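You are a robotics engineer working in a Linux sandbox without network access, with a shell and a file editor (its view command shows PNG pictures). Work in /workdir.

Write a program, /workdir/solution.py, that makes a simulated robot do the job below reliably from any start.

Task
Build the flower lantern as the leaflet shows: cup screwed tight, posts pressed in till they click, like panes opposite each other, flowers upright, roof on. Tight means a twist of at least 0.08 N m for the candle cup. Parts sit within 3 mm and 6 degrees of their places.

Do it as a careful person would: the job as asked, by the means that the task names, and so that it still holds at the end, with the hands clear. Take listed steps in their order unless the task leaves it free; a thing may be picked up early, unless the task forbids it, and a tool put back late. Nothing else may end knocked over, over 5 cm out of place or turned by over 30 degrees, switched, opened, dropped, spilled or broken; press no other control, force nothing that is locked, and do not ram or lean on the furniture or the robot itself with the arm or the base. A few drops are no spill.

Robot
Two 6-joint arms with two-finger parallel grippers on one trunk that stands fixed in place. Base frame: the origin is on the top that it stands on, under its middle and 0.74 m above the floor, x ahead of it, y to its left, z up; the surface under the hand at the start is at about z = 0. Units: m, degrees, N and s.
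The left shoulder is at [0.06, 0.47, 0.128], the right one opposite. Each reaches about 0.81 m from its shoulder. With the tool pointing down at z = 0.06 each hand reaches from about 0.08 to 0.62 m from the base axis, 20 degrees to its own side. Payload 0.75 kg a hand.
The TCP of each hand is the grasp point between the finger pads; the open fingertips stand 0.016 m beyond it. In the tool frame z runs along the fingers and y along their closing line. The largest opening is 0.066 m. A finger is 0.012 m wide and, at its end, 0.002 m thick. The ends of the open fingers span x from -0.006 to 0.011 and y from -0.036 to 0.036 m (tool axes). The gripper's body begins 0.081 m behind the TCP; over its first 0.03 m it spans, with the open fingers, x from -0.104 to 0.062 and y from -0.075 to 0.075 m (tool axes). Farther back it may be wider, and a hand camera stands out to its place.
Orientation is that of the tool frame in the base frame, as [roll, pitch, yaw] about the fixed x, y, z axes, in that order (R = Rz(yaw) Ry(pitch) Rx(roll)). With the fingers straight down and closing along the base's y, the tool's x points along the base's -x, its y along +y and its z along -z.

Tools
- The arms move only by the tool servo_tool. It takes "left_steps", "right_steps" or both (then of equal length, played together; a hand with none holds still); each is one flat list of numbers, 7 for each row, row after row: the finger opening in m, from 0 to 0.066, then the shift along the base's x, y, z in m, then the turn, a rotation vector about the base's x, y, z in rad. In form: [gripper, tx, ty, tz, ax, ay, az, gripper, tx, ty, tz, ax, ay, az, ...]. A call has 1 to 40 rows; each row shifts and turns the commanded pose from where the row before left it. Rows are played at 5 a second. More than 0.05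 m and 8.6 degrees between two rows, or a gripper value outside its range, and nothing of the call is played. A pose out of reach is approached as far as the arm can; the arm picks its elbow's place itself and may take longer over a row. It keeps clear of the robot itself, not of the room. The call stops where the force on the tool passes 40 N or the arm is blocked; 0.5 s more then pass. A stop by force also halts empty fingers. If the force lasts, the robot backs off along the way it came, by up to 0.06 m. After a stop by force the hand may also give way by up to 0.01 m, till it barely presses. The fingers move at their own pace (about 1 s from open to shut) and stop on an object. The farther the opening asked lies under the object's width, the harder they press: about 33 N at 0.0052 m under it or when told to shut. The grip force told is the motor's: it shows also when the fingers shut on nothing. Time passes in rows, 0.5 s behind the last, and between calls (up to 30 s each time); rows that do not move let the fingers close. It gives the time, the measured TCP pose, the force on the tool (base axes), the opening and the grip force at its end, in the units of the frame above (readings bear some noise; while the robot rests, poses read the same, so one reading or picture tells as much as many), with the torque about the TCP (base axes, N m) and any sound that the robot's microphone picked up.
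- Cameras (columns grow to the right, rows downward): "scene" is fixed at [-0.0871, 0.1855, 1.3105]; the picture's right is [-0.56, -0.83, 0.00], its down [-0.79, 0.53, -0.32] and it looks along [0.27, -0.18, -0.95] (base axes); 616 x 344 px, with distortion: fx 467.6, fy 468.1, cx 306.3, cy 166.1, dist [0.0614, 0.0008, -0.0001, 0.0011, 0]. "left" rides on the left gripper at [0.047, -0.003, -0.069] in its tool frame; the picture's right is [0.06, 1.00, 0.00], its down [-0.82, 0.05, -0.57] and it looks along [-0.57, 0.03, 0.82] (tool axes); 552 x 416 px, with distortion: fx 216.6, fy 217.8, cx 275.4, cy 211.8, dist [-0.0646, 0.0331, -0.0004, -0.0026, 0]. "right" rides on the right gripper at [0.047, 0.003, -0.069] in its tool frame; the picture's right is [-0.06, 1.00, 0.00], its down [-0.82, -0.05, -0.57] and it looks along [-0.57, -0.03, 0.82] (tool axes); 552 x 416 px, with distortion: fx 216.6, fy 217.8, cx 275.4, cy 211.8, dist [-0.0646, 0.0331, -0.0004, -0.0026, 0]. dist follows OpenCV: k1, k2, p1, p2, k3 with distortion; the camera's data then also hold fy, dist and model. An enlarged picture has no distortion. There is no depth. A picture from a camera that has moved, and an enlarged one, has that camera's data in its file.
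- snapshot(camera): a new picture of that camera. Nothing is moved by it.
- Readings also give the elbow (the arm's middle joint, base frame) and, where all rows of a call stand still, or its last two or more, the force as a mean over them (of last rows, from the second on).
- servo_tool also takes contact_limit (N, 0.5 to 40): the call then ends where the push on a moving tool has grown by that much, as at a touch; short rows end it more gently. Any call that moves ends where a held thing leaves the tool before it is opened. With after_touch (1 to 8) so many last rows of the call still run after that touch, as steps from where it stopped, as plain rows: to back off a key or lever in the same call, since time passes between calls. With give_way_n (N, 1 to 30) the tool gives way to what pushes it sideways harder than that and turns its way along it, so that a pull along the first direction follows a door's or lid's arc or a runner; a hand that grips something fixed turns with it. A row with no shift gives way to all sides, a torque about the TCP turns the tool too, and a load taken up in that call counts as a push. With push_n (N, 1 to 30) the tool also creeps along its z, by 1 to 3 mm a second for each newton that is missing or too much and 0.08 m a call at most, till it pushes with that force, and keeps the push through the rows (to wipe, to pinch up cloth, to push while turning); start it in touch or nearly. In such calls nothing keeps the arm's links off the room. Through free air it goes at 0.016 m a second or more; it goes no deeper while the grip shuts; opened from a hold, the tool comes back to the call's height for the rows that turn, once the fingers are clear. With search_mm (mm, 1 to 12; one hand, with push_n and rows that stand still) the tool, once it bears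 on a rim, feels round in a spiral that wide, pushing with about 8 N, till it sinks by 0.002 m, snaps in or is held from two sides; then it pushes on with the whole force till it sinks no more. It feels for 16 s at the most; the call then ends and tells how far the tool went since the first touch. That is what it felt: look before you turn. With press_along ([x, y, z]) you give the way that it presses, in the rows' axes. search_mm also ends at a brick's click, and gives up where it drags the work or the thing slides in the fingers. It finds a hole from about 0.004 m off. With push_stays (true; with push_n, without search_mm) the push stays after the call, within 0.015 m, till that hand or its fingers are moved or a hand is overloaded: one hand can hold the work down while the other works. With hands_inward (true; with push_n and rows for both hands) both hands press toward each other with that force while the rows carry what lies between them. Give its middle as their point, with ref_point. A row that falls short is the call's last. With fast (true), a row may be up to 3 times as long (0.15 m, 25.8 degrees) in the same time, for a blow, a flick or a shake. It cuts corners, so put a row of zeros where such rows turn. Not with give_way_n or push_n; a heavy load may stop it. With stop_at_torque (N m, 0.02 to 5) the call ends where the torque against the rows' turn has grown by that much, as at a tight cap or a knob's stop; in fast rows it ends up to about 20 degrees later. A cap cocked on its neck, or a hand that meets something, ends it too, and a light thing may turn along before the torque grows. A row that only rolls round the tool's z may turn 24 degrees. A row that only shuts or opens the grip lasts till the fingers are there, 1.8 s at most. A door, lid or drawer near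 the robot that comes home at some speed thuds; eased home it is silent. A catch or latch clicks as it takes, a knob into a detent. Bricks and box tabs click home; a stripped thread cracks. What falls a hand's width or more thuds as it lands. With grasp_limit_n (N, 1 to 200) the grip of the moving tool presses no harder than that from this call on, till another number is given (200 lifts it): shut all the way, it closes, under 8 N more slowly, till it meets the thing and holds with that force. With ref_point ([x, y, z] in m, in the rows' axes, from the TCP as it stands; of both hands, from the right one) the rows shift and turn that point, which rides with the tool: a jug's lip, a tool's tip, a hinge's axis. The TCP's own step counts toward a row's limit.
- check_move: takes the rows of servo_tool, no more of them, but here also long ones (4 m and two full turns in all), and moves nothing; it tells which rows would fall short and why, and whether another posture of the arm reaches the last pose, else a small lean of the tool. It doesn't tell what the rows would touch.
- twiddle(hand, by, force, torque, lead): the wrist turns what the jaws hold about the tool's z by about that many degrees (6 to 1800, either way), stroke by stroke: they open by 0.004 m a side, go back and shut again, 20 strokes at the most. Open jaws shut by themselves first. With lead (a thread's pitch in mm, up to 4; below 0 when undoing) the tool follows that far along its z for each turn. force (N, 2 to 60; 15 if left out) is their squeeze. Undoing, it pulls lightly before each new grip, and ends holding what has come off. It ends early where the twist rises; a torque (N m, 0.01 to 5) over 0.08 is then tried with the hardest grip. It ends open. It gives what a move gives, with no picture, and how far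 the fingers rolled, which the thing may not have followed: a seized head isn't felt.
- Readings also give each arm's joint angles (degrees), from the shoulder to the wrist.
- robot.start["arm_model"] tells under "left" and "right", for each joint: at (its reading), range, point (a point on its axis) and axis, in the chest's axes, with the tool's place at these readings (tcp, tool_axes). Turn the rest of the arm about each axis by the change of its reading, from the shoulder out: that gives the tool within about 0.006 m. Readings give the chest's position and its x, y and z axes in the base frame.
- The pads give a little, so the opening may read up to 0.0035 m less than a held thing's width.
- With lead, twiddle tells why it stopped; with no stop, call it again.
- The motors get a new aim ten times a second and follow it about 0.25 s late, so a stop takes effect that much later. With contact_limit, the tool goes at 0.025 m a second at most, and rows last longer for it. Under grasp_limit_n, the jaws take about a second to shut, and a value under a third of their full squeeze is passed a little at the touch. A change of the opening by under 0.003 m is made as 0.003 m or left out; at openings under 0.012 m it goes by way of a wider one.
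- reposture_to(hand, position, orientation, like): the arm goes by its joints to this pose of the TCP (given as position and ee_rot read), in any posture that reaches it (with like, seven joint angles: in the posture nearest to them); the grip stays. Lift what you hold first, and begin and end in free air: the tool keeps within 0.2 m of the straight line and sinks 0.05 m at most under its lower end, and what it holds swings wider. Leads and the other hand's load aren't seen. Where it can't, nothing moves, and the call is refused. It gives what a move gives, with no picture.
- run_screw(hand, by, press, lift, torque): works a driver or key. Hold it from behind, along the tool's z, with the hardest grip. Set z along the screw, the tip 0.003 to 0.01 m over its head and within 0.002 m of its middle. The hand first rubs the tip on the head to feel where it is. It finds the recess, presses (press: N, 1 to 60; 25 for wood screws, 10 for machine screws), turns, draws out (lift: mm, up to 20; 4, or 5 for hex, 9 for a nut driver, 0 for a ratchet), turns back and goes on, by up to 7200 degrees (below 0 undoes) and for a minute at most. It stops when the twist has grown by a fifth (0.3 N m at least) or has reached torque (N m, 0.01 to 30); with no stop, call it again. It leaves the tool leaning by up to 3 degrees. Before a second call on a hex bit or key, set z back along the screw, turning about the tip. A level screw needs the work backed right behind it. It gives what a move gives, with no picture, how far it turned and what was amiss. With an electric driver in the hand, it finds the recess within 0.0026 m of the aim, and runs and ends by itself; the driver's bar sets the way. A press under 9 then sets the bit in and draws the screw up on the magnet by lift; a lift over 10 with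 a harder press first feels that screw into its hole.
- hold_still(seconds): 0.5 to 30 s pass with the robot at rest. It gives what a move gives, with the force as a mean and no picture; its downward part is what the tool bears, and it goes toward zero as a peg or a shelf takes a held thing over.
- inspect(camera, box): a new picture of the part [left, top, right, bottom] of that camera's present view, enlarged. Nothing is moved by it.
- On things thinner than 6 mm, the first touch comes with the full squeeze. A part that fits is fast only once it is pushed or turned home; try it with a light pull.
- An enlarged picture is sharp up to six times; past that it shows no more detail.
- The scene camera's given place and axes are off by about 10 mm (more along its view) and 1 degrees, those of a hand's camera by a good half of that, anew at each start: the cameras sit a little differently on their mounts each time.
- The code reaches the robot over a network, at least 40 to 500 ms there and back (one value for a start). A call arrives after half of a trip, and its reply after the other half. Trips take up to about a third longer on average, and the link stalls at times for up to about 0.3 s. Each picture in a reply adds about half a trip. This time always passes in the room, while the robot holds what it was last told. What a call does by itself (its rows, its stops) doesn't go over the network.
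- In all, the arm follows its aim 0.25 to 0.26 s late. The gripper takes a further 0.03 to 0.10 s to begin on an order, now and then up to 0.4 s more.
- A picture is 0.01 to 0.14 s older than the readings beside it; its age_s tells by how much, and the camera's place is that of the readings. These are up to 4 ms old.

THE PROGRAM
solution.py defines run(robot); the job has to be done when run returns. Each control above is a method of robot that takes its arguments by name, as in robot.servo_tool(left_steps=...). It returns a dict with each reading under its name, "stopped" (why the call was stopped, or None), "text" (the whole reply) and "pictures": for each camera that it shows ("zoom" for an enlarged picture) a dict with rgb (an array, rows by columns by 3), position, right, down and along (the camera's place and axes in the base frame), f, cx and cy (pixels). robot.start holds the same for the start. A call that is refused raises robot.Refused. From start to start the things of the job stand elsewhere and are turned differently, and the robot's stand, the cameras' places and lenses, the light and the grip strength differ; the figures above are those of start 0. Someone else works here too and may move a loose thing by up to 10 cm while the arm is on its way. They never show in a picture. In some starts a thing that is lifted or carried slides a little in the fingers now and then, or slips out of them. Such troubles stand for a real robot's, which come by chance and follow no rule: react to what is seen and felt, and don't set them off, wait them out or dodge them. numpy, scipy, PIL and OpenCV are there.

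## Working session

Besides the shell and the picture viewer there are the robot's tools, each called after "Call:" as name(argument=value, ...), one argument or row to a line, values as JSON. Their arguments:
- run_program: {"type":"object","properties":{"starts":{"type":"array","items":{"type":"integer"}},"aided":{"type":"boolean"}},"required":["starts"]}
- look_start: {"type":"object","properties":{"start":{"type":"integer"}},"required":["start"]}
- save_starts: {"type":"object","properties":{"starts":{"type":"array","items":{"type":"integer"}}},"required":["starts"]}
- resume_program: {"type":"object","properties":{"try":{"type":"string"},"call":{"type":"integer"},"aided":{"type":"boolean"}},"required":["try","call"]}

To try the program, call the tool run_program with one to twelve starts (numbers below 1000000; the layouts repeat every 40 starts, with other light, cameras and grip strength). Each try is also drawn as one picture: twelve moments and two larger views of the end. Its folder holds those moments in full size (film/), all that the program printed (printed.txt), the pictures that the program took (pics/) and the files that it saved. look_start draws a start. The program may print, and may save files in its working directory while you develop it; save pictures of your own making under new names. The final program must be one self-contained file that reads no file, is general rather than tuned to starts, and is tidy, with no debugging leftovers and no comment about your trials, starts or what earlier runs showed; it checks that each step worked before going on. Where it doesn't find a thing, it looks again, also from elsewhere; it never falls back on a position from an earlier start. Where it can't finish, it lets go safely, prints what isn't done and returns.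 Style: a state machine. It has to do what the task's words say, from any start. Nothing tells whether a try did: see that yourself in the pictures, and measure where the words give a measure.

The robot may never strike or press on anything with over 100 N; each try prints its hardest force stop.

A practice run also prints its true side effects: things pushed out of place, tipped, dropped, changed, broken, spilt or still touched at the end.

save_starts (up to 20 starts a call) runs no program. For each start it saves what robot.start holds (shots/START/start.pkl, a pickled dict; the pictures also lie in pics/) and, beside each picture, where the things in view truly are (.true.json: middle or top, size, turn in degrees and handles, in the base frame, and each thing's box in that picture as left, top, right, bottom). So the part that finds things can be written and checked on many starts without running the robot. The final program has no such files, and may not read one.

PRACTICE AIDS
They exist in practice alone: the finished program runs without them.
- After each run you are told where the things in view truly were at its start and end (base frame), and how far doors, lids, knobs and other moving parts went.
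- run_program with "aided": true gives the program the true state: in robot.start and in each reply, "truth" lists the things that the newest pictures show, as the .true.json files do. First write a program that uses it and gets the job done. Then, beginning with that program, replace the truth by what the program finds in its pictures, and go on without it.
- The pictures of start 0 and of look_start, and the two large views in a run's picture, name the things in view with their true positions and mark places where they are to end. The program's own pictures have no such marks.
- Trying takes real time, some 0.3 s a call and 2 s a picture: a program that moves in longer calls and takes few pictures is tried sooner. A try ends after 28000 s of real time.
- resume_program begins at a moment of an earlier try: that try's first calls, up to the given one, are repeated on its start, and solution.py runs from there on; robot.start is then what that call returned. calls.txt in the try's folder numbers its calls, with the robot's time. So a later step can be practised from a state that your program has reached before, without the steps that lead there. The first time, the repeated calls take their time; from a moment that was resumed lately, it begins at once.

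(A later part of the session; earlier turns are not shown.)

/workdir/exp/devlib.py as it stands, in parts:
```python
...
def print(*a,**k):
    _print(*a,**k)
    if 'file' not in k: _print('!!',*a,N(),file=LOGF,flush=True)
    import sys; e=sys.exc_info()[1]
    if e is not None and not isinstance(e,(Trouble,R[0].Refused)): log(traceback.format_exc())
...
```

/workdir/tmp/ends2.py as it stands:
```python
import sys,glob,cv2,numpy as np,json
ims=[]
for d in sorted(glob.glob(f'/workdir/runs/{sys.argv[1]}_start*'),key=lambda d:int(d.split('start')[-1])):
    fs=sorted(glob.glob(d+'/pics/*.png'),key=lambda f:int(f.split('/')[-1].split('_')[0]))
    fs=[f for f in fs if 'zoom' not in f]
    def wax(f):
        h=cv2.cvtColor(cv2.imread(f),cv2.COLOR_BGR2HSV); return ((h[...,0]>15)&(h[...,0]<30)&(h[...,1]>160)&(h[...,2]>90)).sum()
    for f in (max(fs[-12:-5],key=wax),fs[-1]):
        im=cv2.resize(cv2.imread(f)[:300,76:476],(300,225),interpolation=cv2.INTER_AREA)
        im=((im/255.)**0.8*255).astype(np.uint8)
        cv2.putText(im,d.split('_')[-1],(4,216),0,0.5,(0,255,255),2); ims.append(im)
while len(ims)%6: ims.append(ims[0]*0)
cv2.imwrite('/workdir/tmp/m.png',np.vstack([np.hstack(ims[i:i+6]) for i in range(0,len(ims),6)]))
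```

View /workdir/tmp/m.png

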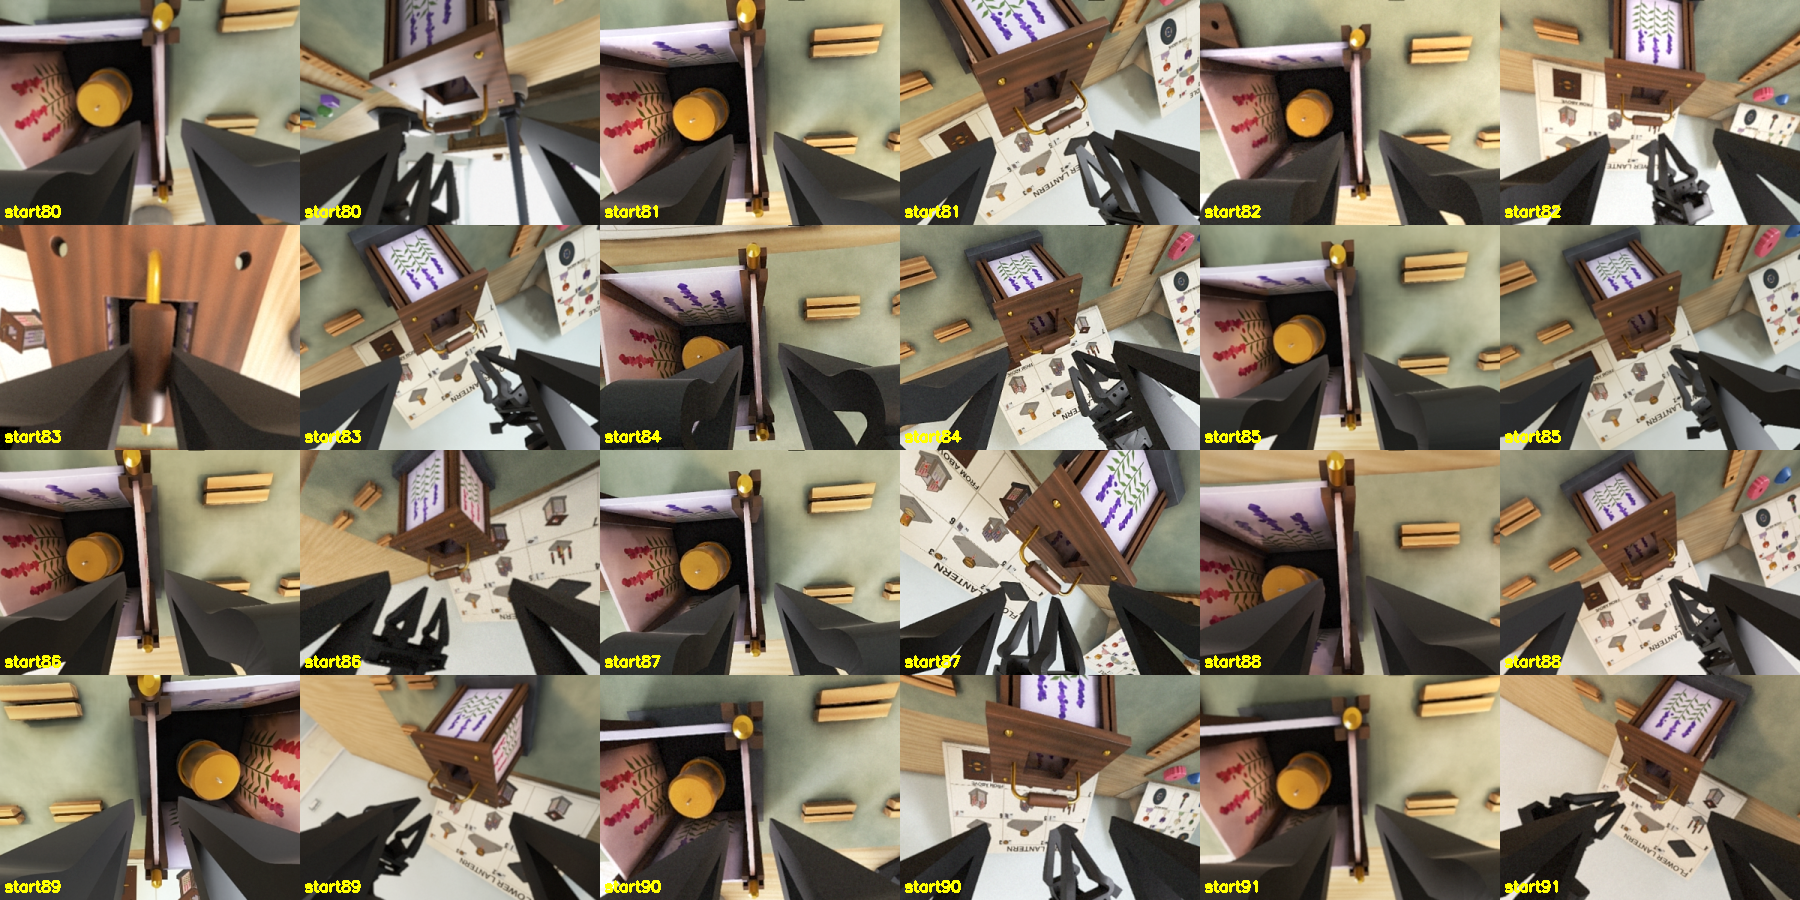

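View /workdir/tmp/m2.png

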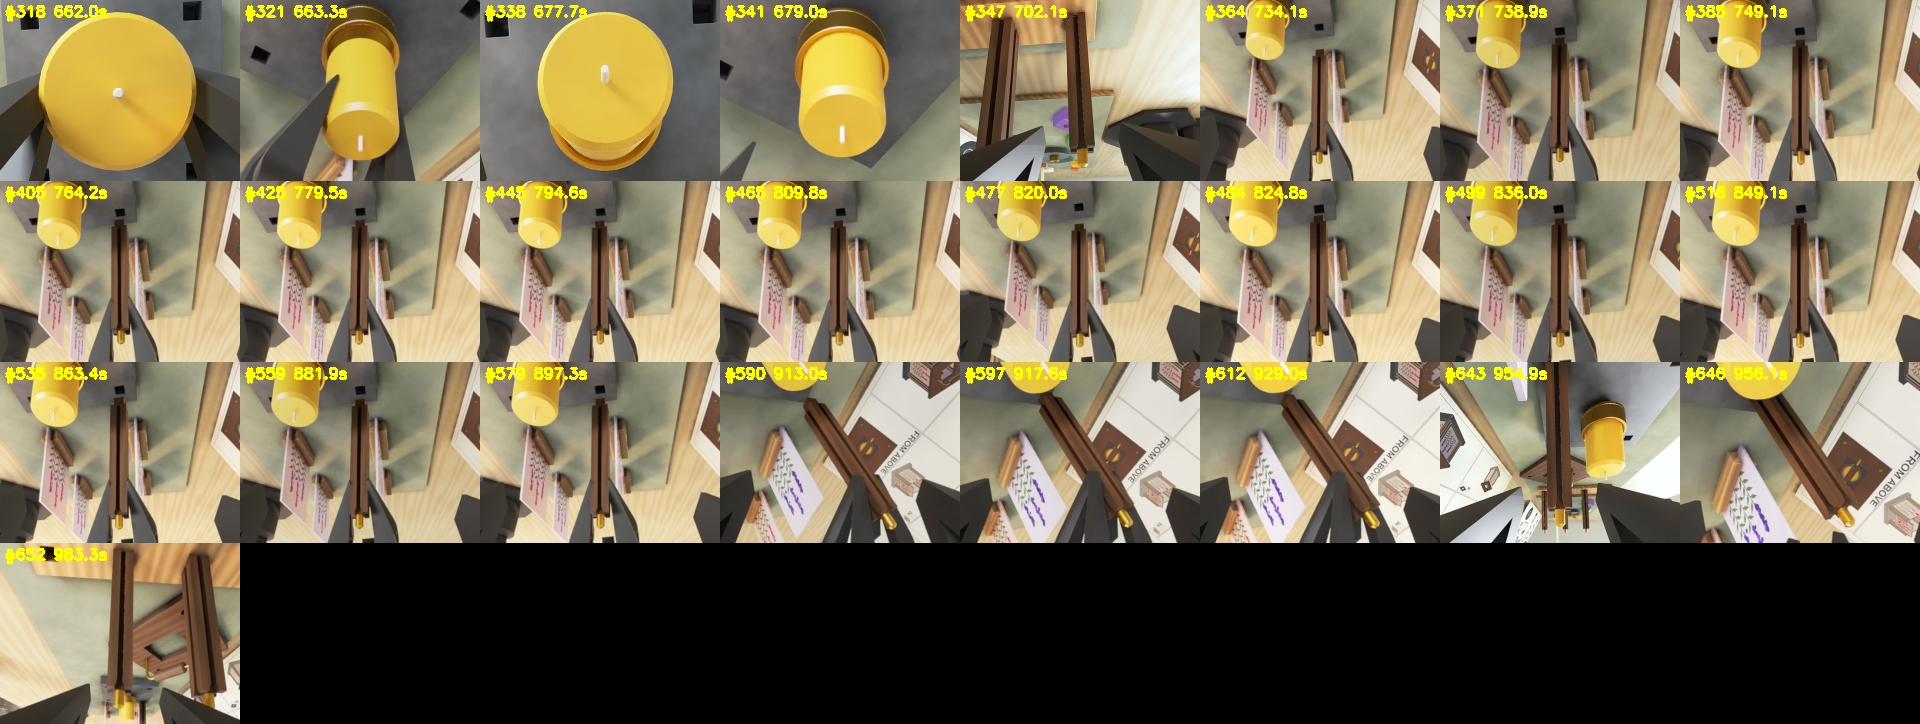

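Call:
run_program(
  starts=[92,93,94,95,96,97,98,99,112,113,117,118],
  aided=false,
)

```text
start 92: the program ran to its end; ended at 1534 s after 932 calls; force stops 0; side effects: none; picture: runs/029_start92/film.png
truly, at the start (base frame, m): lantern plinth middle [0.363, 0.05, 0.025], turned -90.0 degrees; beeswax candle middle [0.57, 0.325, 0.019], turned 81.0 degrees; lavender pane middle [0.423, -0.105, 0.067], turned -90.0 degrees; heather pane middle [0.423, -0.23, 0.067], turned -90.0 degrees; heather pane middle [0.303, -0.105, 0.067], turned -90.0 degrees; lavender pane middle [0.303, -0.23, 0.067], turned -90.0 degrees; lantern roof middle [0.418, 0.23, 0.04], turned -90.0 degrees; candle cup middle [0.184, 0.344, 0.013], turned 29.0 degrees; grooved post middle [0.278, 0.355, 0.081], turned -90.0 degrees; grooved post middle [0.338, 0.355, 0.081], turned -90.0 degrees; grooved post middle [0.398, 0.355, 0.081], turned -90.0 degrees; grooved post middle [0.458, 0.355, 0.081], turned -90.0 degrees; flower lantern work board middle [0.363, 0.05, 0.014], turned -90.0 degrees; flower lantern leaflet middle [0.621, 0.021, 0.133], turned -89.0 degrees; purple square bead middle [0.303, 0.5, 0.024], turned -42.0 degrees; pink fluted bead middle [0.433, 0.5, 0.023], turned -90.0 degrees
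truly, at the end (base frame, m): lantern plinth middle [0.364, 0.05, 0.025], turned -90.0 degrees; beeswax candle middle [0.364, 0.049, 0.075], turned 29.0 degrees; lavender pane middle [0.315, 0.049, 0.087], turned -90.0 degrees; heather pane middle [0.364, 0.002, 0.087], turned -180.0 degrees; heather pane middle [0.364, 0.097, 0.087], turned 0.0 degrees; lavender pane middle [0.411, 0.049, 0.087], turned -90.0 degrees; lantern roof middle [0.363, 0.05, 0.175], turned -90.0 degrees; candle cup middle [0.364, 0.05, 0.044], turned 16.0 degrees; grooved post middle [0.412, 0.002, 0.089], turned -90.0 degrees; grooved post middle [0.316, 0.001, 0.089], turned -90.0 degrees; grooved post middle [0.412, 0.098, 0.089], turned -90.0 degrees; grooved post middle [0.315, 0.097, 0.089], turned -90.0 degrees; purple square bead middle [0.303, 0.5, 0.024], turned -42.0 degrees; pink fluted bead middle [0.433, 0.5, 0.023], turned -90.0 degrees; green ball bead middle [0.293, 0.6, 0.029], turned -90.0 degrees; blue cone bead middle [0.433, 0.6, 0.025], turned -90.0 degrees
The cup is in place.
Setback in "choose": the wick is not seen
The candle is in place.
The post is in place.
The post is in place.
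The post is in place.
The post is in place.
The lavender pane is in place.
The lavender pane is in place.
The heather pane is in place.
The heather pane is in place.
The roof is in place.
The lantern is built.

start 93: the program ran to its end; ended at 1482 s after 872 calls; force stops 0; side effects: none; picture: runs/029_start93/film.png
truly, at the start (base frame, m): lantern plinth middle [0.324, 0.024, 0.025], turned -92.0 degrees; beeswax candle middle [0.269, 0.282, 0.043], turned 150.0 degrees; lavender pane middle [0.379, -0.132, 0.067], turned -92.0 degrees; heather pane middle [0.376, -0.257, 0.067], turned -92.0 degrees; heather pane middle [0.259, -0.129, 0.067], turned -92.0 degrees; lavender pane middle [0.256, -0.254, 0.067], turned -92.0 degrees; lantern roof middle [0.384, 0.203, 0.04], turned -92.0 degrees; candle cup middle [0.542, 0.302, 0.013], turned -28.0 degrees; grooved post middle [0.248, 0.332, 0.081], turned -92.0 degrees; grooved post middle [0.308, 0.33, 0.081], turned -92.0 degrees; grooved post middle [0.368, 0.328, 0.081], turned -92.0 degrees; grooved post middle [0.428, 0.326, 0.081], turned -92.0 degrees; flower lantern work board middle [0.324, 0.024, 0.014], turned -92.0 degrees; purple square bead middle [0.303, 0.45, 0.024], turned -42.0 degrees; pink fluted bead middle [0.433, 0.45, 0.023], turned -90.0 degrees; flower lantern leaflet middle [0.611, -0.102, 0.133], turned -87.0 degrees
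truly, at the end (base frame, m): lantern plinth middle [0.326, 0.021, 0.025], turned -92.0 degrees; beeswax candle middle [0.327, 0.02, 0.075], turned 133.0 degrees; lavender pane middle [0.277, 0.023, 0.087], turned -92.0 degrees; heather pane middle [0.324, -0.027, 0.087], turned -2.0 degrees; heather pane middle [0.328, 0.069, 0.087], turned -2.0 degrees; lavender pane middle [0.373, 0.019, 0.087], turned -92.0 degrees; lantern roof middle [0.326, 0.021, 0.175], turned -92.0 degrees; candle cup middle [0.326, 0.021, 0.044], turned -90.0 degrees; grooved post middle [0.372, -0.029, 0.089], turned -92.0 degrees; grooved post middle [0.276, -0.025, 0.089], turned -92.0 degrees; grooved post middle [0.376, 0.067, 0.089], turned -93.0 degrees; grooved post middle [0.28, 0.071, 0.089], turned -93.0 degrees; purple square bead middle [0.303, 0.45, 0.024], turned -42.0 degrees; green ball bead middle [0.293, 0.55, 0.029], turned -90.0 degrees; pink fluted bead middle [0.433, 0.45, 0.023], turned -90.0 degrees; blue cone bead middle [0.433, 0.55, 0.025], turned -90.0 degrees
The cup is in place.
The candle is in place.
The post is in place.
The post is in place.
The post is in place.
The post is in place.
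The lavender pane is in place.
The lavender pane is in place.
The heather pane is in place.
The heather pane is in place.
The roof is in place.
The lantern is built.

start 94: the program ran to its end; ended at 1417 s after 881 calls; force stops 0; side effects: none; picture: runs/029_start94/film.png
truly, at the start (base frame, m): lantern plinth middle [0.373, 0.074, 0.025], turned -89.0 degrees; beeswax candle middle [0.192, 0.3, 0.032], turned -125.0 degrees; lavender pane middle [0.436, -0.08, 0.067], turned -89.0 degrees; heather pane middle [0.438, -0.205, 0.067], turned -89.0 degrees; heather pane middle [0.316, -0.081, 0.067], turned -89.0 degrees; lavender pane middle [0.318, -0.206, 0.067], turned -89.0 degrees; lantern roof middle [0.398, 0.267, 0.04], turned -89.0 degrees; candle cup middle [0.241, 0.435, 0.013], turned -177.0 degrees; grooved post middle [0.283, 0.378, 0.081], turned -89.0 degrees; grooved post middle [0.343, 0.379, 0.081], turned -89.0 degrees; grooved post middle [0.403, 0.38, 0.081], turned -89.0 degrees; grooved post middle [0.463, 0.381, 0.081], turned -89.0 degrees; flower lantern work board middle [0.373, 0.074, 0.014], turned -89.0 degrees; flower lantern leaflet middle [0.632, 0.1, 0.133], turned -90.0 degrees; purple square bead middle [0.303, 0.55, 0.024], turned -42.0 degrees; pink fluted bead middle [0.433, 0.55, 0.023], turned -90.0 degrees
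truly, at the end (base frame, m): lantern plinth middle [0.374, 0.073, 0.025], turned -89.0 degrees; beeswax candle middle [0.374, 0.072, 0.075], turned -122.0 degrees; lavender pane middle [0.326, 0.072, 0.087], turned -89.0 degrees; heather pane middle [0.375, 0.025, 0.087], turned -179.0 degrees; heather pane middle [0.374, 0.121, 0.087], turned 1.0 degrees; lavender pane middle [0.422, 0.073, 0.087], turned -89.0 degrees; lantern roof middle [0.374, 0.073, 0.175], turned -89.0 degrees; candle cup middle [0.374, 0.073, 0.044], turned 125.0 degrees; grooved post middle [0.327, 0.024, 0.089], turned -89.0 degrees; grooved post middle [0.423, 0.026, 0.089], turned -89.0 degrees; grooved post middle [0.421, 0.122, 0.089], turned -89.0 degrees; grooved post middle [0.325, 0.12, 0.089], turned -89.0 degrees; purple square bead middle [0.303, 0.55, 0.024], turned -42.0 degrees; pink fluted bead middle [0.433, 0.55, 0.023], turned -90.0 degrees; green ball bead middle [0.293, 0.65, 0.029], turned -90.0 degrees; flower lantern work board middle [0.374, 0.074, 0.014], turned -89.0 degrees
The cup is in place.
The candle is in place.
The post is in place.
The post is in place.
The post is in place.
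The post is in place.
The lavender pane is in place.
The lavender pane is in place.
The heather pane is in place.
The heather pane is in place.
The roof is in place.
The lantern is built.

start 95: the program ran to its end; ended at 1755 s after 909 calls; force stops 0; side effects: none; picture: runs/029_start95/film.png
truly, at the start (base frame, m): lantern plinth middle [0.319, 0.012, 0.025], turned -89.0 degrees; beeswax candle middle [0.078, 0.137, 0.032], turned -35.0 degrees; lavender pane middle [0.381, -0.143, 0.067], turned -89.0 degrees; heather pane middle [0.383, -0.268, 0.067], turned -89.0 degrees; heather pane middle [0.261, -0.144, 0.067], turned -89.0 degrees; lavender pane middle [0.263, -0.269, 0.067], turned -89.0 degrees; lantern roof middle [0.352, 0.212, 0.04], turned 89.0 degrees; candle cup middle [0.237, 0.14, 0.024], turned -89.0 degrees; grooved post middle [0.23, 0.315, 0.081], turned -89.0 degrees; grooved post middle [0.29, 0.316, 0.081], turned -89.0 degrees; grooved post middle [0.35, 0.317, 0.081], turned -89.0 degrees; grooved post middle [0.41, 0.318, 0.081], turned -89.0 degrees; flower lantern work board middle [0.319, 0.012, 0.014], turned -89.0 degrees; pink fluted bead middle [0.383, 0.45, 0.023], turned -90.0 degrees; flower lantern leaflet middle [0.576, -0.003, 0.133], turned -90.0 degrees; purple square bead middle [0.253, 0.45, 0.024], turned -42.0 degrees
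truly, at the end (base frame, m): lantern plinth middle [0.32, 0.011, 0.025], turned -88.0 degrees; beeswax candle middle [0.321, 0.011, 0.075], turned -3.0 degrees; lavender pane middle [0.272, 0.01, 0.087], turned -88.0 degrees; heather pane middle [0.322, -0.036, 0.087], turned 2.0 degrees; heather pane middle [0.318, 0.059, 0.087], turned 2.0 degrees; lavender pane middle [0.368, 0.013, 0.087], turned -88.0 degrees; lantern roof middle [0.32, 0.011, 0.175], turned 92.0 degrees; candle cup middle [0.32, 0.011, 0.044], turned -100.0 degrees; grooved post middle [0.274, -0.038, 0.089], turned -89.0 degrees; grooved post middle [0.37, -0.035, 0.089], turned -89.0 degrees; grooved post middle [0.366, 0.061, 0.089], turned -88.0 degrees; grooved post middle [0.27, 0.058, 0.089], turned -89.0 degrees; purple square bead middle [0.253, 0.45, 0.024], turned -42.0 degrees; green ball bead middle [0.243, 0.55, 0.029], turned -90.0 degrees; pink fluted bead middle [0.383, 0.45, 0.023], turned -90.0 degrees; candle dish middle [0.313, 0.68, 0.026], turned -90.0 degrees
The cup is in place.
The candle is in place.
The post is in place.
The post is in place.
The post is in place.
The post is in place.
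The lavender pane is in place.
The lavender pane is in place.
The heather pane is in place.
The heather pane is in place.
The roof is in place.
The lantern is built.

start 96: the program ran to its end; ended at 1591 s after 919 calls; force stops 0; side effects: none; picture: runs/029_start96/film.png
truly, at the start (base frame, m): lantern plinth middle [0.314, -0.061, 0.025], turned -94.0 degrees; beeswax candle middle [0.137, 0.233, 0.019], turned 84.0 degrees; lavender pane middle [0.362, -0.22, 0.067], turned -94.0 degrees; heather pane middle [0.353, -0.344, 0.067], turned -94.0 degrees; heather pane middle [0.243, -0.211, 0.067], turned -94.0 degrees; lavender pane middle [0.233, -0.335, 0.067], turned -94.0 degrees; lantern roof middle [0.294, 0.097, 0.04], turned 9.0 degrees; candle cup middle [0.496, 0.251, 0.014], turned 177.0 degrees; grooved post middle [0.253, 0.25, 0.081], turned -94.0 degrees; grooved post middle [0.313, 0.245, 0.081], turned -94.0 degrees; grooved post middle [0.372, 0.241, 0.081], turned -94.0 degrees; grooved post middle [0.432, 0.236, 0.081], turned -94.0 degrees; flower lantern work board middle [0.314, -0.061, 0.014], turned -94.0 degrees; flower lantern leaflet middle [0.617, -0.024, 0.133], turned -93.0 degrees; purple square bead middle [0.303, 0.4, 0.024], turned -42.0 degrees; pink fluted bead middle [0.433, 0.4, 0.023], turned -90.0 degrees
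truly, at the end (base frame, m): lantern plinth middle [0.316, -0.06, 0.025], turned -94.0 degrees; beeswax candle middle [0.316, -0.06, 0.075], turned 148.0 degrees; lavender pane middle [0.364, -0.063, 0.087], turned -94.0 degrees; heather pane middle [0.319, -0.012, 0.087], turned -4.0 degrees; heather pane middle [0.313, -0.108, 0.087], turned -4.0 degrees; lavender pane middle [0.268, -0.056, 0.087], turned -94.0 degrees; lantern roof middle [0.316, -0.06, 0.175], turned 86.0 degrees; grooved post middle [0.264, -0.104, 0.089], turned -94.0 degrees; grooved post middle [0.367, -0.015, 0.089], turned -93.0 degrees; grooved post middle [0.271, -0.008, 0.089], turned -94.0 degrees; grooved post middle [0.36, -0.111, 0.089], turned -96.0 degrees; purple square bead middle [0.303, 0.4, 0.024], turned -42.0 degrees; green ball bead middle [0.293, 0.5, 0.029], turned -90.0 degrees; pink fluted bead middle [0.433, 0.4, 0.023], turned -90.0 degrees; blue cone bead middle [0.433, 0.5, 0.025], turned -90.0 degrees; candle dish middle [0.363, 0.63, 0.026], turned -90.0 degrees
The cup is in place.
The candle is in place.
The post is in place.
The post is in place.
The post is in place.
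The post is in place.
The lavender pane is in place.
The lavender pane is in place.
The heather pane is in place.
The heather pane is in place.
The roof is in place.
The lantern is built.

start 97: the program ran to its end; ended at 1302 s after 886 calls; force stops 0; side effects: none; picture: runs/029_start97/film.png
truly, at the start (base frame, m): lantern plinth middle [0.365, 0.047, 0.025], turned -90.0 degrees; beeswax candle middle [0.28, 0.297, 0.043], turned -170.0 degrees; lavender pane middle [0.425, -0.107, 0.067], turned -90.0 degrees; heather pane middle [0.425, -0.232, 0.067], turned -90.0 degrees; heather pane middle [0.305, -0.108, 0.067], turned -90.0 degrees; lavender pane middle [0.305, -0.233, 0.067], turned -90.0 degrees; lantern roof middle [0.419, 0.228, 0.04], turned -90.0 degrees; candle cup middle [0.189, 0.215, 0.013], turned 165.0 degrees; grooved post middle [0.279, 0.352, 0.081], turned -90.0 degrees; grooved post middle [0.339, 0.352, 0.081], turned -90.0 degrees; grooved post middle [0.399, 0.352, 0.081], turned -90.0 degrees; grooved post middle [0.459, 0.353, 0.081], turned -90.0 degrees; flower lantern work board middle [0.365, 0.047, 0.014], turned -90.0 degrees; flower lantern leaflet middle [0.63, 0.065, 0.133], turned -91.0 degrees; purple square bead middle [0.303, 0.5, 0.024], turned -42.0 degrees; pink fluted bead middle [0.433, 0.5, 0.023], turned -90.0 degrees
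truly, at the end (base frame, m): lantern plinth middle [0.365, 0.048, 0.025], turned -90.0 degrees; beeswax candle middle [0.366, 0.047, 0.075], turned -171.0 degrees; lavender pane middle [0.317, 0.047, 0.087], turned -90.0 degrees; heather pane middle [0.365, 0.0, 0.087], turned -180.0 degrees; heather pane middle [0.365, 0.096, 0.087], turned 0.0 degrees; lavender pane middle [0.412, 0.048, 0.087], turned -90.0 degrees; lantern roof middle [0.365, 0.048, 0.175], turned -89.0 degrees; candle cup middle [0.365, 0.048, 0.044], turned -172.0 degrees; grooved post middle [0.413, 0.0, 0.089], turned -90.0 degrees; grooved post middle [0.317, -0.001, 0.089], turned -90.0 degrees; grooved post middle [0.413, 0.096, 0.089], turned -90.0 degrees; grooved post middle [0.317, 0.095, 0.089], turned -90.0 degrees; purple square bead middle [0.303, 0.5, 0.024], turned -42.0 degrees; green ball bead middle [0.293, 0.6, 0.029], turned -90.0 degrees; pink fluted bead middle [0.433, 0.5, 0.023], turned -90.0 degrees; blue cone bead middle [0.433, 0.6, 0.025], turned -90.0 degrees
The cup is in place.
The candle is in place.
The post is in place.
The post is in place.
The post is in place.
The post is in place.
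The lavender pane is in place.
The lavender pane is in place.
The heather pane is in place.
The heather pane is in place.
The roof is in place.
The lantern is built.

start 98: the program ran to its end; ended at 1425 s after 966 calls; force stops 0; side effects: none; picture: runs/029_start98/film.png
truly, at the start (base frame, m): lantern plinth middle [0.374, -0.03, 0.025], turned -91.0 degrees; beeswax candle middle [0.186, 0.186, 0.032], turned -145.0 degrees; lavender pane middle [0.432, -0.186, 0.067], turned -91.0 degrees; heather pane middle [0.43, -0.311, 0.067], turned -91.0 degrees; heather pane middle [0.312, -0.184, 0.067], turned -91.0 degrees; lavender pane middle [0.31, -0.309, 0.067], turned -91.0 degrees; lantern roof middle [0.432, 0.149, 0.04], turned -91.0 degrees; candle cup middle [0.31, 0.127, 0.024], turned -152.0 degrees; grooved post middle [0.295, 0.276, 0.081], turned -91.0 degrees; grooved post middle [0.355, 0.275, 0.081], turned -91.0 degrees; grooved post middle [0.415, 0.275, 0.081], turned -91.0 degrees; grooved post middle [0.474, 0.274, 0.081], turned -91.0 degrees; flower lantern work board middle [0.374, -0.03, 0.014], turned -91.0 degrees; purple square bead middle [0.303, 0.4, 0.024], turned -42.0 degrees; flower lantern leaflet middle [0.632, -0.05, 0.133], turned -90.0 degrees; pink fluted bead middle [0.433, 0.4, 0.023], turned -90.0 degrees
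truly, at the end (base frame, m): lantern plinth middle [0.375, -0.029, 0.025], turned -90.0 degrees; beeswax candle middle [0.375, -0.03, 0.075], turned -130.0 degrees; lavender pane middle [0.326, -0.028, 0.087], turned -90.0 degrees; heather pane middle [0.374, 0.019, 0.087], turned 0.0 degrees; heather pane middle [0.375, -0.077, 0.087], turned 0.0 degrees; lavender pane middle [0.423, -0.028, 0.087], turned -90.0 degrees; lantern roof middle [0.374, -0.028, 0.175], turned -90.0 degrees; grooved post middle [0.327, -0.077, 0.089], turned -90.0 degrees; grooved post middle [0.423, 0.019, 0.089], turned -90.0 degrees; grooved post middle [0.327, 0.019, 0.089], turned -91.0 degrees; grooved post middle [0.423, -0.077, 0.089], turned -90.0 degrees; purple square bead middle [0.303, 0.4, 0.024], turned -42.0 degrees; green ball bead middle [0.293, 0.5, 0.029], turned -90.0 degrees; pink fluted bead middle [0.433, 0.4, 0.023], turned -90.0 degrees; candle dish middle [0.363, 0.63, 0.026], turned -90.0 degrees; stacking candle work board middle [0.363, 0.63, 0.017], turned -90.0 degrees
The cup is in place.
The candle is in place.
The post is in place.
The post is in place.
The post is in place.
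The post is in place.
The lavender pane is in place.
The lavender pane is in place.
The heather pane is in place.
The heather pane is in place.
The roof is in place.
The lantern is built.

start 99: the program ran to its end; ended at 1586 s after 949 calls; force stops 0; side effects: none; picture: runs/029_start99/film.png
truly, at the start (base frame, m): lantern plinth middle [0.321, -0.059, 0.025], turned -90.0 degrees; beeswax candle middle [0.248, 0.09, 0.043], turned 30.0 degrees; lavender pane middle [0.381, -0.214, 0.067], turned -90.0 degrees; heather pane middle [0.38, -0.339, 0.067], turned -90.0 degrees; heather pane middle [0.261, -0.214, 0.067], turned -90.0 degrees; lavender pane middle [0.26, -0.339, 0.067], turned -90.0 degrees; lantern roof middle [0.36, 0.134, 0.04], turned -180.0 degrees; candle cup middle [0.129, 0.163, 0.013], turned -133.0 degrees; grooved post middle [0.238, 0.246, 0.081], turned -90.0 degrees; grooved post middle [0.298, 0.246, 0.081], turned -90.0 degrees; grooved post middle [0.358, 0.246, 0.081], turned -90.0 degrees; grooved post middle [0.418, 0.246, 0.081], turned -90.0 degrees; flower lantern work board middle [0.321, -0.059, 0.014], turned -90.0 degrees; pink fluted bead middle [0.383, 0.4, 0.023], turned -90.0 degrees; purple square bead middle [0.253, 0.4, 0.024], turned -42.0 degrees; flower lantern leaflet middle [0.575, -0.046, 0.133], turned -90.0 degrees
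truly, at the end (base frame, m): lantern plinth middle [0.324, -0.055, 0.025], turned -90.0 degrees; beeswax candle middle [0.325, -0.055, 0.075], turned -11.0 degrees; lavender pane middle [0.371, -0.055, 0.087], turned -90.0 degrees; heather pane middle [0.324, -0.007, 0.087], turned 0.0 degrees; heather pane middle [0.324, -0.103, 0.087], turned 0.0 degrees; lavender pane middle [0.275, -0.055, 0.087], turned -90.0 degrees; lantern roof middle [0.324, -0.056, 0.175], turned 90.0 degrees; grooved post middle [0.371, -0.104, 0.089], turned -91.0 degrees; grooved post middle [0.275, -0.103, 0.089], turned -91.0 degrees; grooved post middle [0.372, -0.008, 0.089], turned -90.0 degrees; grooved post middle [0.276, -0.007, 0.089], turned -91.0 degrees; purple square bead middle [0.253, 0.4, 0.024], turned -42.0 degrees; green ball bead middle [0.243, 0.5, 0.029], turned -90.0 degrees; pink fluted bead middle [0.383, 0.4, 0.023], turned -90.0 degrees; blue cone bead middle [0.383, 0.5, 0.025], turned -90.0 degrees; candle dish middle [0.313, 0.63, 0.026], turned -90.0 degrees
The cup is in place.
Setback in "choose": the wick is not seen
Setback in "choose": the wick is not seen
The candle is in place.
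The post is in place.
The post is in place.
The post is in place.
The post is in place.
The lavender pane is in place.
The lavender pane is in place.
The heather pane is in place.
The heather pane is in place.
The roof is in place.
The lantern is built.

start 112: the program ran to its end; ended at 1515 s after 920 calls; force stops 0; side effects: none; picture: runs/029_start112/film.png
truly, at the start (base frame, m): lantern plinth middle [0.363, 0.1, 0.025], turned -90.0 degrees; beeswax candle middle [0.552, 0.432, 0.032], turned 129.0 degrees; lavender pane middle [0.423, -0.055, 0.067], turned -90.0 degrees; heather pane middle [0.423, -0.18, 0.067], turned -90.0 degrees; heather pane middle [0.303, -0.055, 0.067], turned -90.0 degrees; lavender pane middle [0.303, -0.18, 0.067], turned -90.0 degrees; lantern roof middle [0.429, 0.269, 0.04], turned 148.0 degrees; candle cup middle [0.18, 0.323, 0.013], turned -99.0 degrees; grooved post middle [0.278, 0.405, 0.081], turned -90.0 degrees; grooved post middle [0.338, 0.405, 0.081], turned -90.0 degrees; grooved post middle [0.398, 0.405, 0.081], turned -90.0 degrees; grooved post middle [0.458, 0.405, 0.081], turned -90.0 degrees; flower lantern work board middle [0.363, 0.1, 0.014], turned -90.0 degrees; flower lantern leaflet middle [0.635, 0.122, 0.133], turned -90.0 degrees; purple square bead middle [0.303, 0.55, 0.024], turned -42.0 degrees; pink fluted bead middle [0.433, 0.55, 0.023], turned -90.0 degrees
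truly, at the end (base frame, m): lantern plinth middle [0.365, 0.098, 0.025], turned -90.0 degrees; beeswax candle middle [0.365, 0.098, 0.075], turned 84.0 degrees; lavender pane middle [0.413, 0.098, 0.087], turned -90.0 degrees; heather pane middle [0.365, 0.05, 0.087], turned 180.0 degrees; heather pane middle [0.365, 0.146, 0.087], turned 0.0 degrees; lavender pane middle [0.316, 0.098, 0.087], turned -90.0 degrees; lantern roof middle [0.365, 0.098, 0.175], turned 90.0 degrees; candle cup middle [0.365, 0.098, 0.044], turned -110.0 degrees; grooved post middle [0.413, 0.05, 0.089], turned -90.0 degrees; grooved post middle [0.413, 0.146, 0.089], turned -90.0 degrees; grooved post middle [0.316, 0.146, 0.089], turned -90.0 degrees; grooved post middle [0.317, 0.05, 0.089], turned 180.0 degrees; purple square bead middle [0.303, 0.55, 0.024], turned -42.0 degrees; pink fluted bead middle [0.433, 0.55, 0.023], turned -90.0 degrees; green ball bead middle [0.293, 0.65, 0.029], turned -90.0 degrees; flower lantern work board middle [0.363, 0.1, 0.014], turned -90.0 degrees
The cup is in place.
The candle is in place.
The post is in place.
The post is in place.
The post is in place.
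The post is in place.
The lavender pane is in place.
The lavender pane is in place.
The heather pane is in place.
The heather pane is in place.
The roof is in place.
The lantern is built.

start 113: the program ran to its end; ended at 1594 s after 1095 calls; force stops 0; side effects: none; picture: runs/029_start113/film.png
truly, at the start (base frame, m): lantern plinth middle [0.361, -0.116, 0.025], turned -90.0 degrees; beeswax candle middle [0.344, 0.278, 0.032], turned 167.0 degrees; lavender pane middle [0.421, -0.271, 0.067], turned -90.0 degrees; heather pane middle [0.421, -0.396, 0.067], turned -90.0 degrees; heather pane middle [0.301, -0.271, 0.067], turned -90.0 degrees; lavender pane middle [0.301, -0.396, 0.067], turned -90.0 degrees; lantern roof middle [0.416, 0.064, 0.04], turned -90.0 degrees; candle cup middle [0.237, 0.249, 0.013], turned -177.0 degrees; grooved post middle [0.276, 0.189, 0.081], turned -90.0 degrees; grooved post middle [0.336, 0.189, 0.081], turned -90.0 degrees; grooved post middle [0.396, 0.189, 0.081], turned -90.0 degrees; grooved post middle [0.456, 0.189, 0.081], turned -90.0 degrees; flower lantern work board middle [0.361, -0.116, 0.014], turned -90.0 degrees; flower lantern leaflet middle [0.628, -0.042, 0.133], turned -91.0 degrees; purple square bead middle [0.303, 0.4, 0.024], turned -42.0 degrees; pink fluted bead middle [0.433, 0.4, 0.023], turned -90.0 degrees
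truly, at the end (base frame, m): lantern plinth middle [0.356, -0.142, 0.025], turned -91.0 degrees; lavender pane middle [0.404, -0.143, 0.087], turned -91.0 degrees; heather pane middle [0.357, -0.094, 0.087], turned -1.0 degrees; heather pane middle [0.355, -0.19, 0.087], turned -1.0 degrees; lavender pane middle [0.308, -0.141, 0.087], turned -91.0 degrees; lantern roof middle [0.356, -0.142, 0.175], turned -91.0 degrees; grooved post middle [0.403, -0.191, 0.089], turned -180.0 degrees; grooved post middle [0.405, -0.095, 0.089], turned -91.0 degrees; grooved post middle [0.309, -0.093, 0.089], turned -92.0 degrees; grooved post middle [0.307, -0.189, 0.089], turned -91.0 degrees; purple square bead middle [0.303, 0.4, 0.024], turned -42.0 degrees; green ball bead middle [0.293, 0.5, 0.029], turned -90.0 degrees; pink fluted bead middle [0.433, 0.4, 0.023], turned -90.0 degrees; blue cone bead middle [0.433, 0.5, 0.025], turned -90.0 degrees; candle dish middle [0.363, 0.63, 0.026], turned -90.0 degrees; stacking candle work board middle [0.363, 0.63, 0.017], turned -90.0 degrees
The cup is in place.
The candle is in place.
The post is in place.
The post is in place.
The post is in place.
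The post is in place.
The lavender pane is in place.
The lavender pane is in place.
The heather pane is in place.
Setback in "check": the heather pane is not home
Setback in "check": the heather pane is not home
Setback in "carry": the plinth is not where it was
The heather pane is in place.
The roof is in place.
The lantern is built.

start 117: the program ran to its end; ended at 1654 s after 898 calls; force stops 0; side effects: none; picture: runs/029_start117/film.png
truly, at the start (base frame, m): lantern plinth middle [0.327, -0.012, 0.025], turned -89.0 degrees; beeswax candle middle [0.144, 0.15, 0.032], turned 131.0 degrees; lavender pane middle [0.388, -0.166, 0.067], turned -89.0 degrees; heather pane middle [0.389, -0.291, 0.067], turned -89.0 degrees; heather pane middle [0.268, -0.167, 0.067], turned -89.0 degrees; lavender pane middle [0.269, -0.292, 0.067], turned -89.0 degrees; lantern roof middle [0.38, 0.169, 0.04], turned -89.0 degrees; candle cup middle [0.27, 0.181, 0.024], turned 35.0 degrees; grooved post middle [0.239, 0.292, 0.081], turned -89.0 degrees; grooved post middle [0.299, 0.293, 0.081], turned -89.0 degrees; grooved post middle [0.359, 0.293, 0.081], turned -89.0 degrees; grooved post middle [0.419, 0.294, 0.081], turned -89.0 degrees; flower lantern work board middle [0.327, -0.012, 0.014], turned -89.0 degrees; flower lantern leaflet middle [0.583, 0.053, 0.133], turned -90.0 degrees; purple square bead middle [0.253, 0.45, 0.024], turned -42.0 degrees; pink fluted bead middle [0.383, 0.45, 0.023], turned -90.0 degrees
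truly, at the end (base frame, m): lantern plinth middle [0.327, -0.012, 0.025], turned -90.0 degrees; beeswax candle middle [0.327, -0.012, 0.075], turned 147.0 degrees; lavender pane middle [0.28, -0.012, 0.087], turned -90.0 degrees; heather pane middle [0.327, 0.036, 0.087], turned -180.0 degrees; heather pane middle [0.328, -0.059, 0.087], turned 0.0 degrees; lavender pane middle [0.376, -0.011, 0.087], turned -90.0 degrees; lantern roof middle [0.327, -0.011, 0.175], turned -90.0 degrees; grooved post middle [0.376, -0.06, 0.089], turned -91.0 degrees; grooved post middle [0.28, -0.06, 0.089], turned -90.0 degrees; grooved post middle [0.375, 0.036, 0.089], turned -89.0 degrees; grooved post middle [0.279, 0.036, 0.089], turned -90.0 degrees; purple square bead middle [0.253, 0.45, 0.024], turned -42.0 degrees; pink fluted bead middle [0.383, 0.45, 0.023], turned -90.0 degrees; green ball bead middle [0.243, 0.55, 0.029], turned -90.0 degrees; blue cone bead middle [0.383, 0.55, 0.025], turned -90.0 degrees; candle dish middle [0.313, 0.68, 0.026], turned -90.0 degrees
The cup is in place.
The candle is in place.
The post is in place.
The post is in place.
The post is in place.
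The post is in place.
The lavender pane is in place.
The lavender pane is in place.
The heather pane is in place.
The heather pane is in place.
The roof is in place.
The lantern is built.

start 118: the program ran to its end; ended at 1321 s after 854 calls; force stops 0; side effects: none; picture: runs/029_start118/film.png
truly, at the start (base frame, m): lantern plinth middle [0.313, 0.05, 0.025], turned -90.0 degrees; beeswax candle middle [0.07, 0.171, 0.032], turned -177.0 degrees; lavender pane middle [0.373, -0.105, 0.067], turned -90.0 degrees; heather pane middle [0.373, -0.23, 0.067], turned -90.0 degrees; heather pane middle [0.253, -0.105, 0.067], turned -90.0 degrees; lavender pane middle [0.253, -0.23, 0.067], turned -90.0 degrees; lantern roof middle [0.313, 0.243, 0.04], turned 134.0 degrees; candle cup middle [0.477, 0.31, 0.013], turned 178.0 degrees; grooved post middle [0.228, 0.355, 0.081], turned -90.0 degrees; grooved post middle [0.288, 0.355, 0.081], turned -90.0 degrees; grooved post middle [0.348, 0.355, 0.081], turned -90.0 degrees; grooved post middle [0.408, 0.355, 0.081], turned -90.0 degrees; flower lantern work board middle [0.313, 0.05, 0.014], turned -90.0 degrees; flower lantern leaflet middle [0.581, 0.056, 0.133], turned -89.0 degrees; purple square bead middle [0.253, 0.5, 0.024], turned -42.0 degrees; pink fluted bead middle [0.383, 0.5, 0.023], turned -90.0 degrees
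truly, at the end (base frame, m): lantern plinth middle [0.312, 0.049, 0.025], turned -91.0 degrees; beeswax candle middle [0.313, 0.05, 0.075], turned -148.0 degrees; lavender pane middle [0.264, 0.05, 0.087], turned -91.0 degrees; heather pane middle [0.312, 0.002, 0.087], turned 0.0 degrees; heather pane middle [0.313, 0.098, 0.087], turned 0.0 degrees; lavender pane middle [0.36, 0.049, 0.087], turned -90.0 degrees; lantern roof middle [0.312, 0.05, 0.175], turned 89.0 degrees; candle cup middle [0.312, 0.049, 0.044], turned 151.0 degrees; grooved post middle [0.264, 0.002, 0.089], turned -90.0 degrees; grooved post middle [0.36, 0.001, 0.089], turned -90.0 degrees; grooved post middle [0.361, 0.097, 0.089], turned -91.0 degrees; grooved post middle [0.265, 0.098, 0.089], turned -91.0 degrees; purple square bead middle [0.253, 0.5, 0.024], turned -42.0 degrees; pink fluted bead middle [0.383, 0.5, 0.023], turned -90.0 degrees; green ball bead middle [0.243, 0.6, 0.029], turned -90.0 degrees; flower lantern work board middle [0.313, 0.05, 0.014], turned -90.0 degrees
The cup is in place.
The candle is in place.
The post is in place.
The post is in place.
The post is in place.
The post is in place.
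The lavender pane is in place.
The lavender pane is in place.
The heather pane is in place.
The heather pane is in place.
The roof is in place.
The lantern is built.
```

```bash
cd /workdir; md5sum solution.py runs/029_start113/solution.py runs/028_start80/solution.py; python tmp/ends2.py 029; python - <<'EOF'
import glob,cv2,numpy as np,json
d='runs/029_start113'
fs=sorted(glob.glob(d+'/pics/*.png'),key=lambda f:int(f.split('/')[-1].split('_')[0]))
calls=[l.split() for l in open(d+'/calls.txt')]
shots=[c for c in calls if c[3] in('snapshot','inspect')]
fs=[f for f in fs if not f.split('/')[-1].startswith('000_')]
sel=[(f,c) for f,c in zip(fs,shots) if 1230<float(c[1])<1500 and 'zoom' not in f]
print(len(sel))
ims=[]
for f,c in sel[:30]:
    im=cv2.resize(cv2.imread(f)[:300,76:476],(300,225),interpolation=cv2.INTER_AREA)
    im=((im/255.)**0.75*255).astype(np.uint8)
    cv2.putText(im,'#%s %ss %s'%(c[0],c[1],f.split('_')[-1][0]),(4,216),0,0.5,(0,255,255),2); ims.append(im)
while len(ims)%6: ims.append(ims[0]*0)
cv2.imwrite('tmp/m2.png',np.vstack([np.hstack(ims[i:i+6]) for i in range(0,len(ims),6)]))
EOF
```

```text
507446b69380b4c23570e9c7b2b1d2e8  solution.py
507446b69380b4c23570e9c7b2b1d2e8  runs/029_start113/solution.py
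507446b69380b4c23570e9c7b2b1d2e8  runs/028_start80/solution.py
25
```

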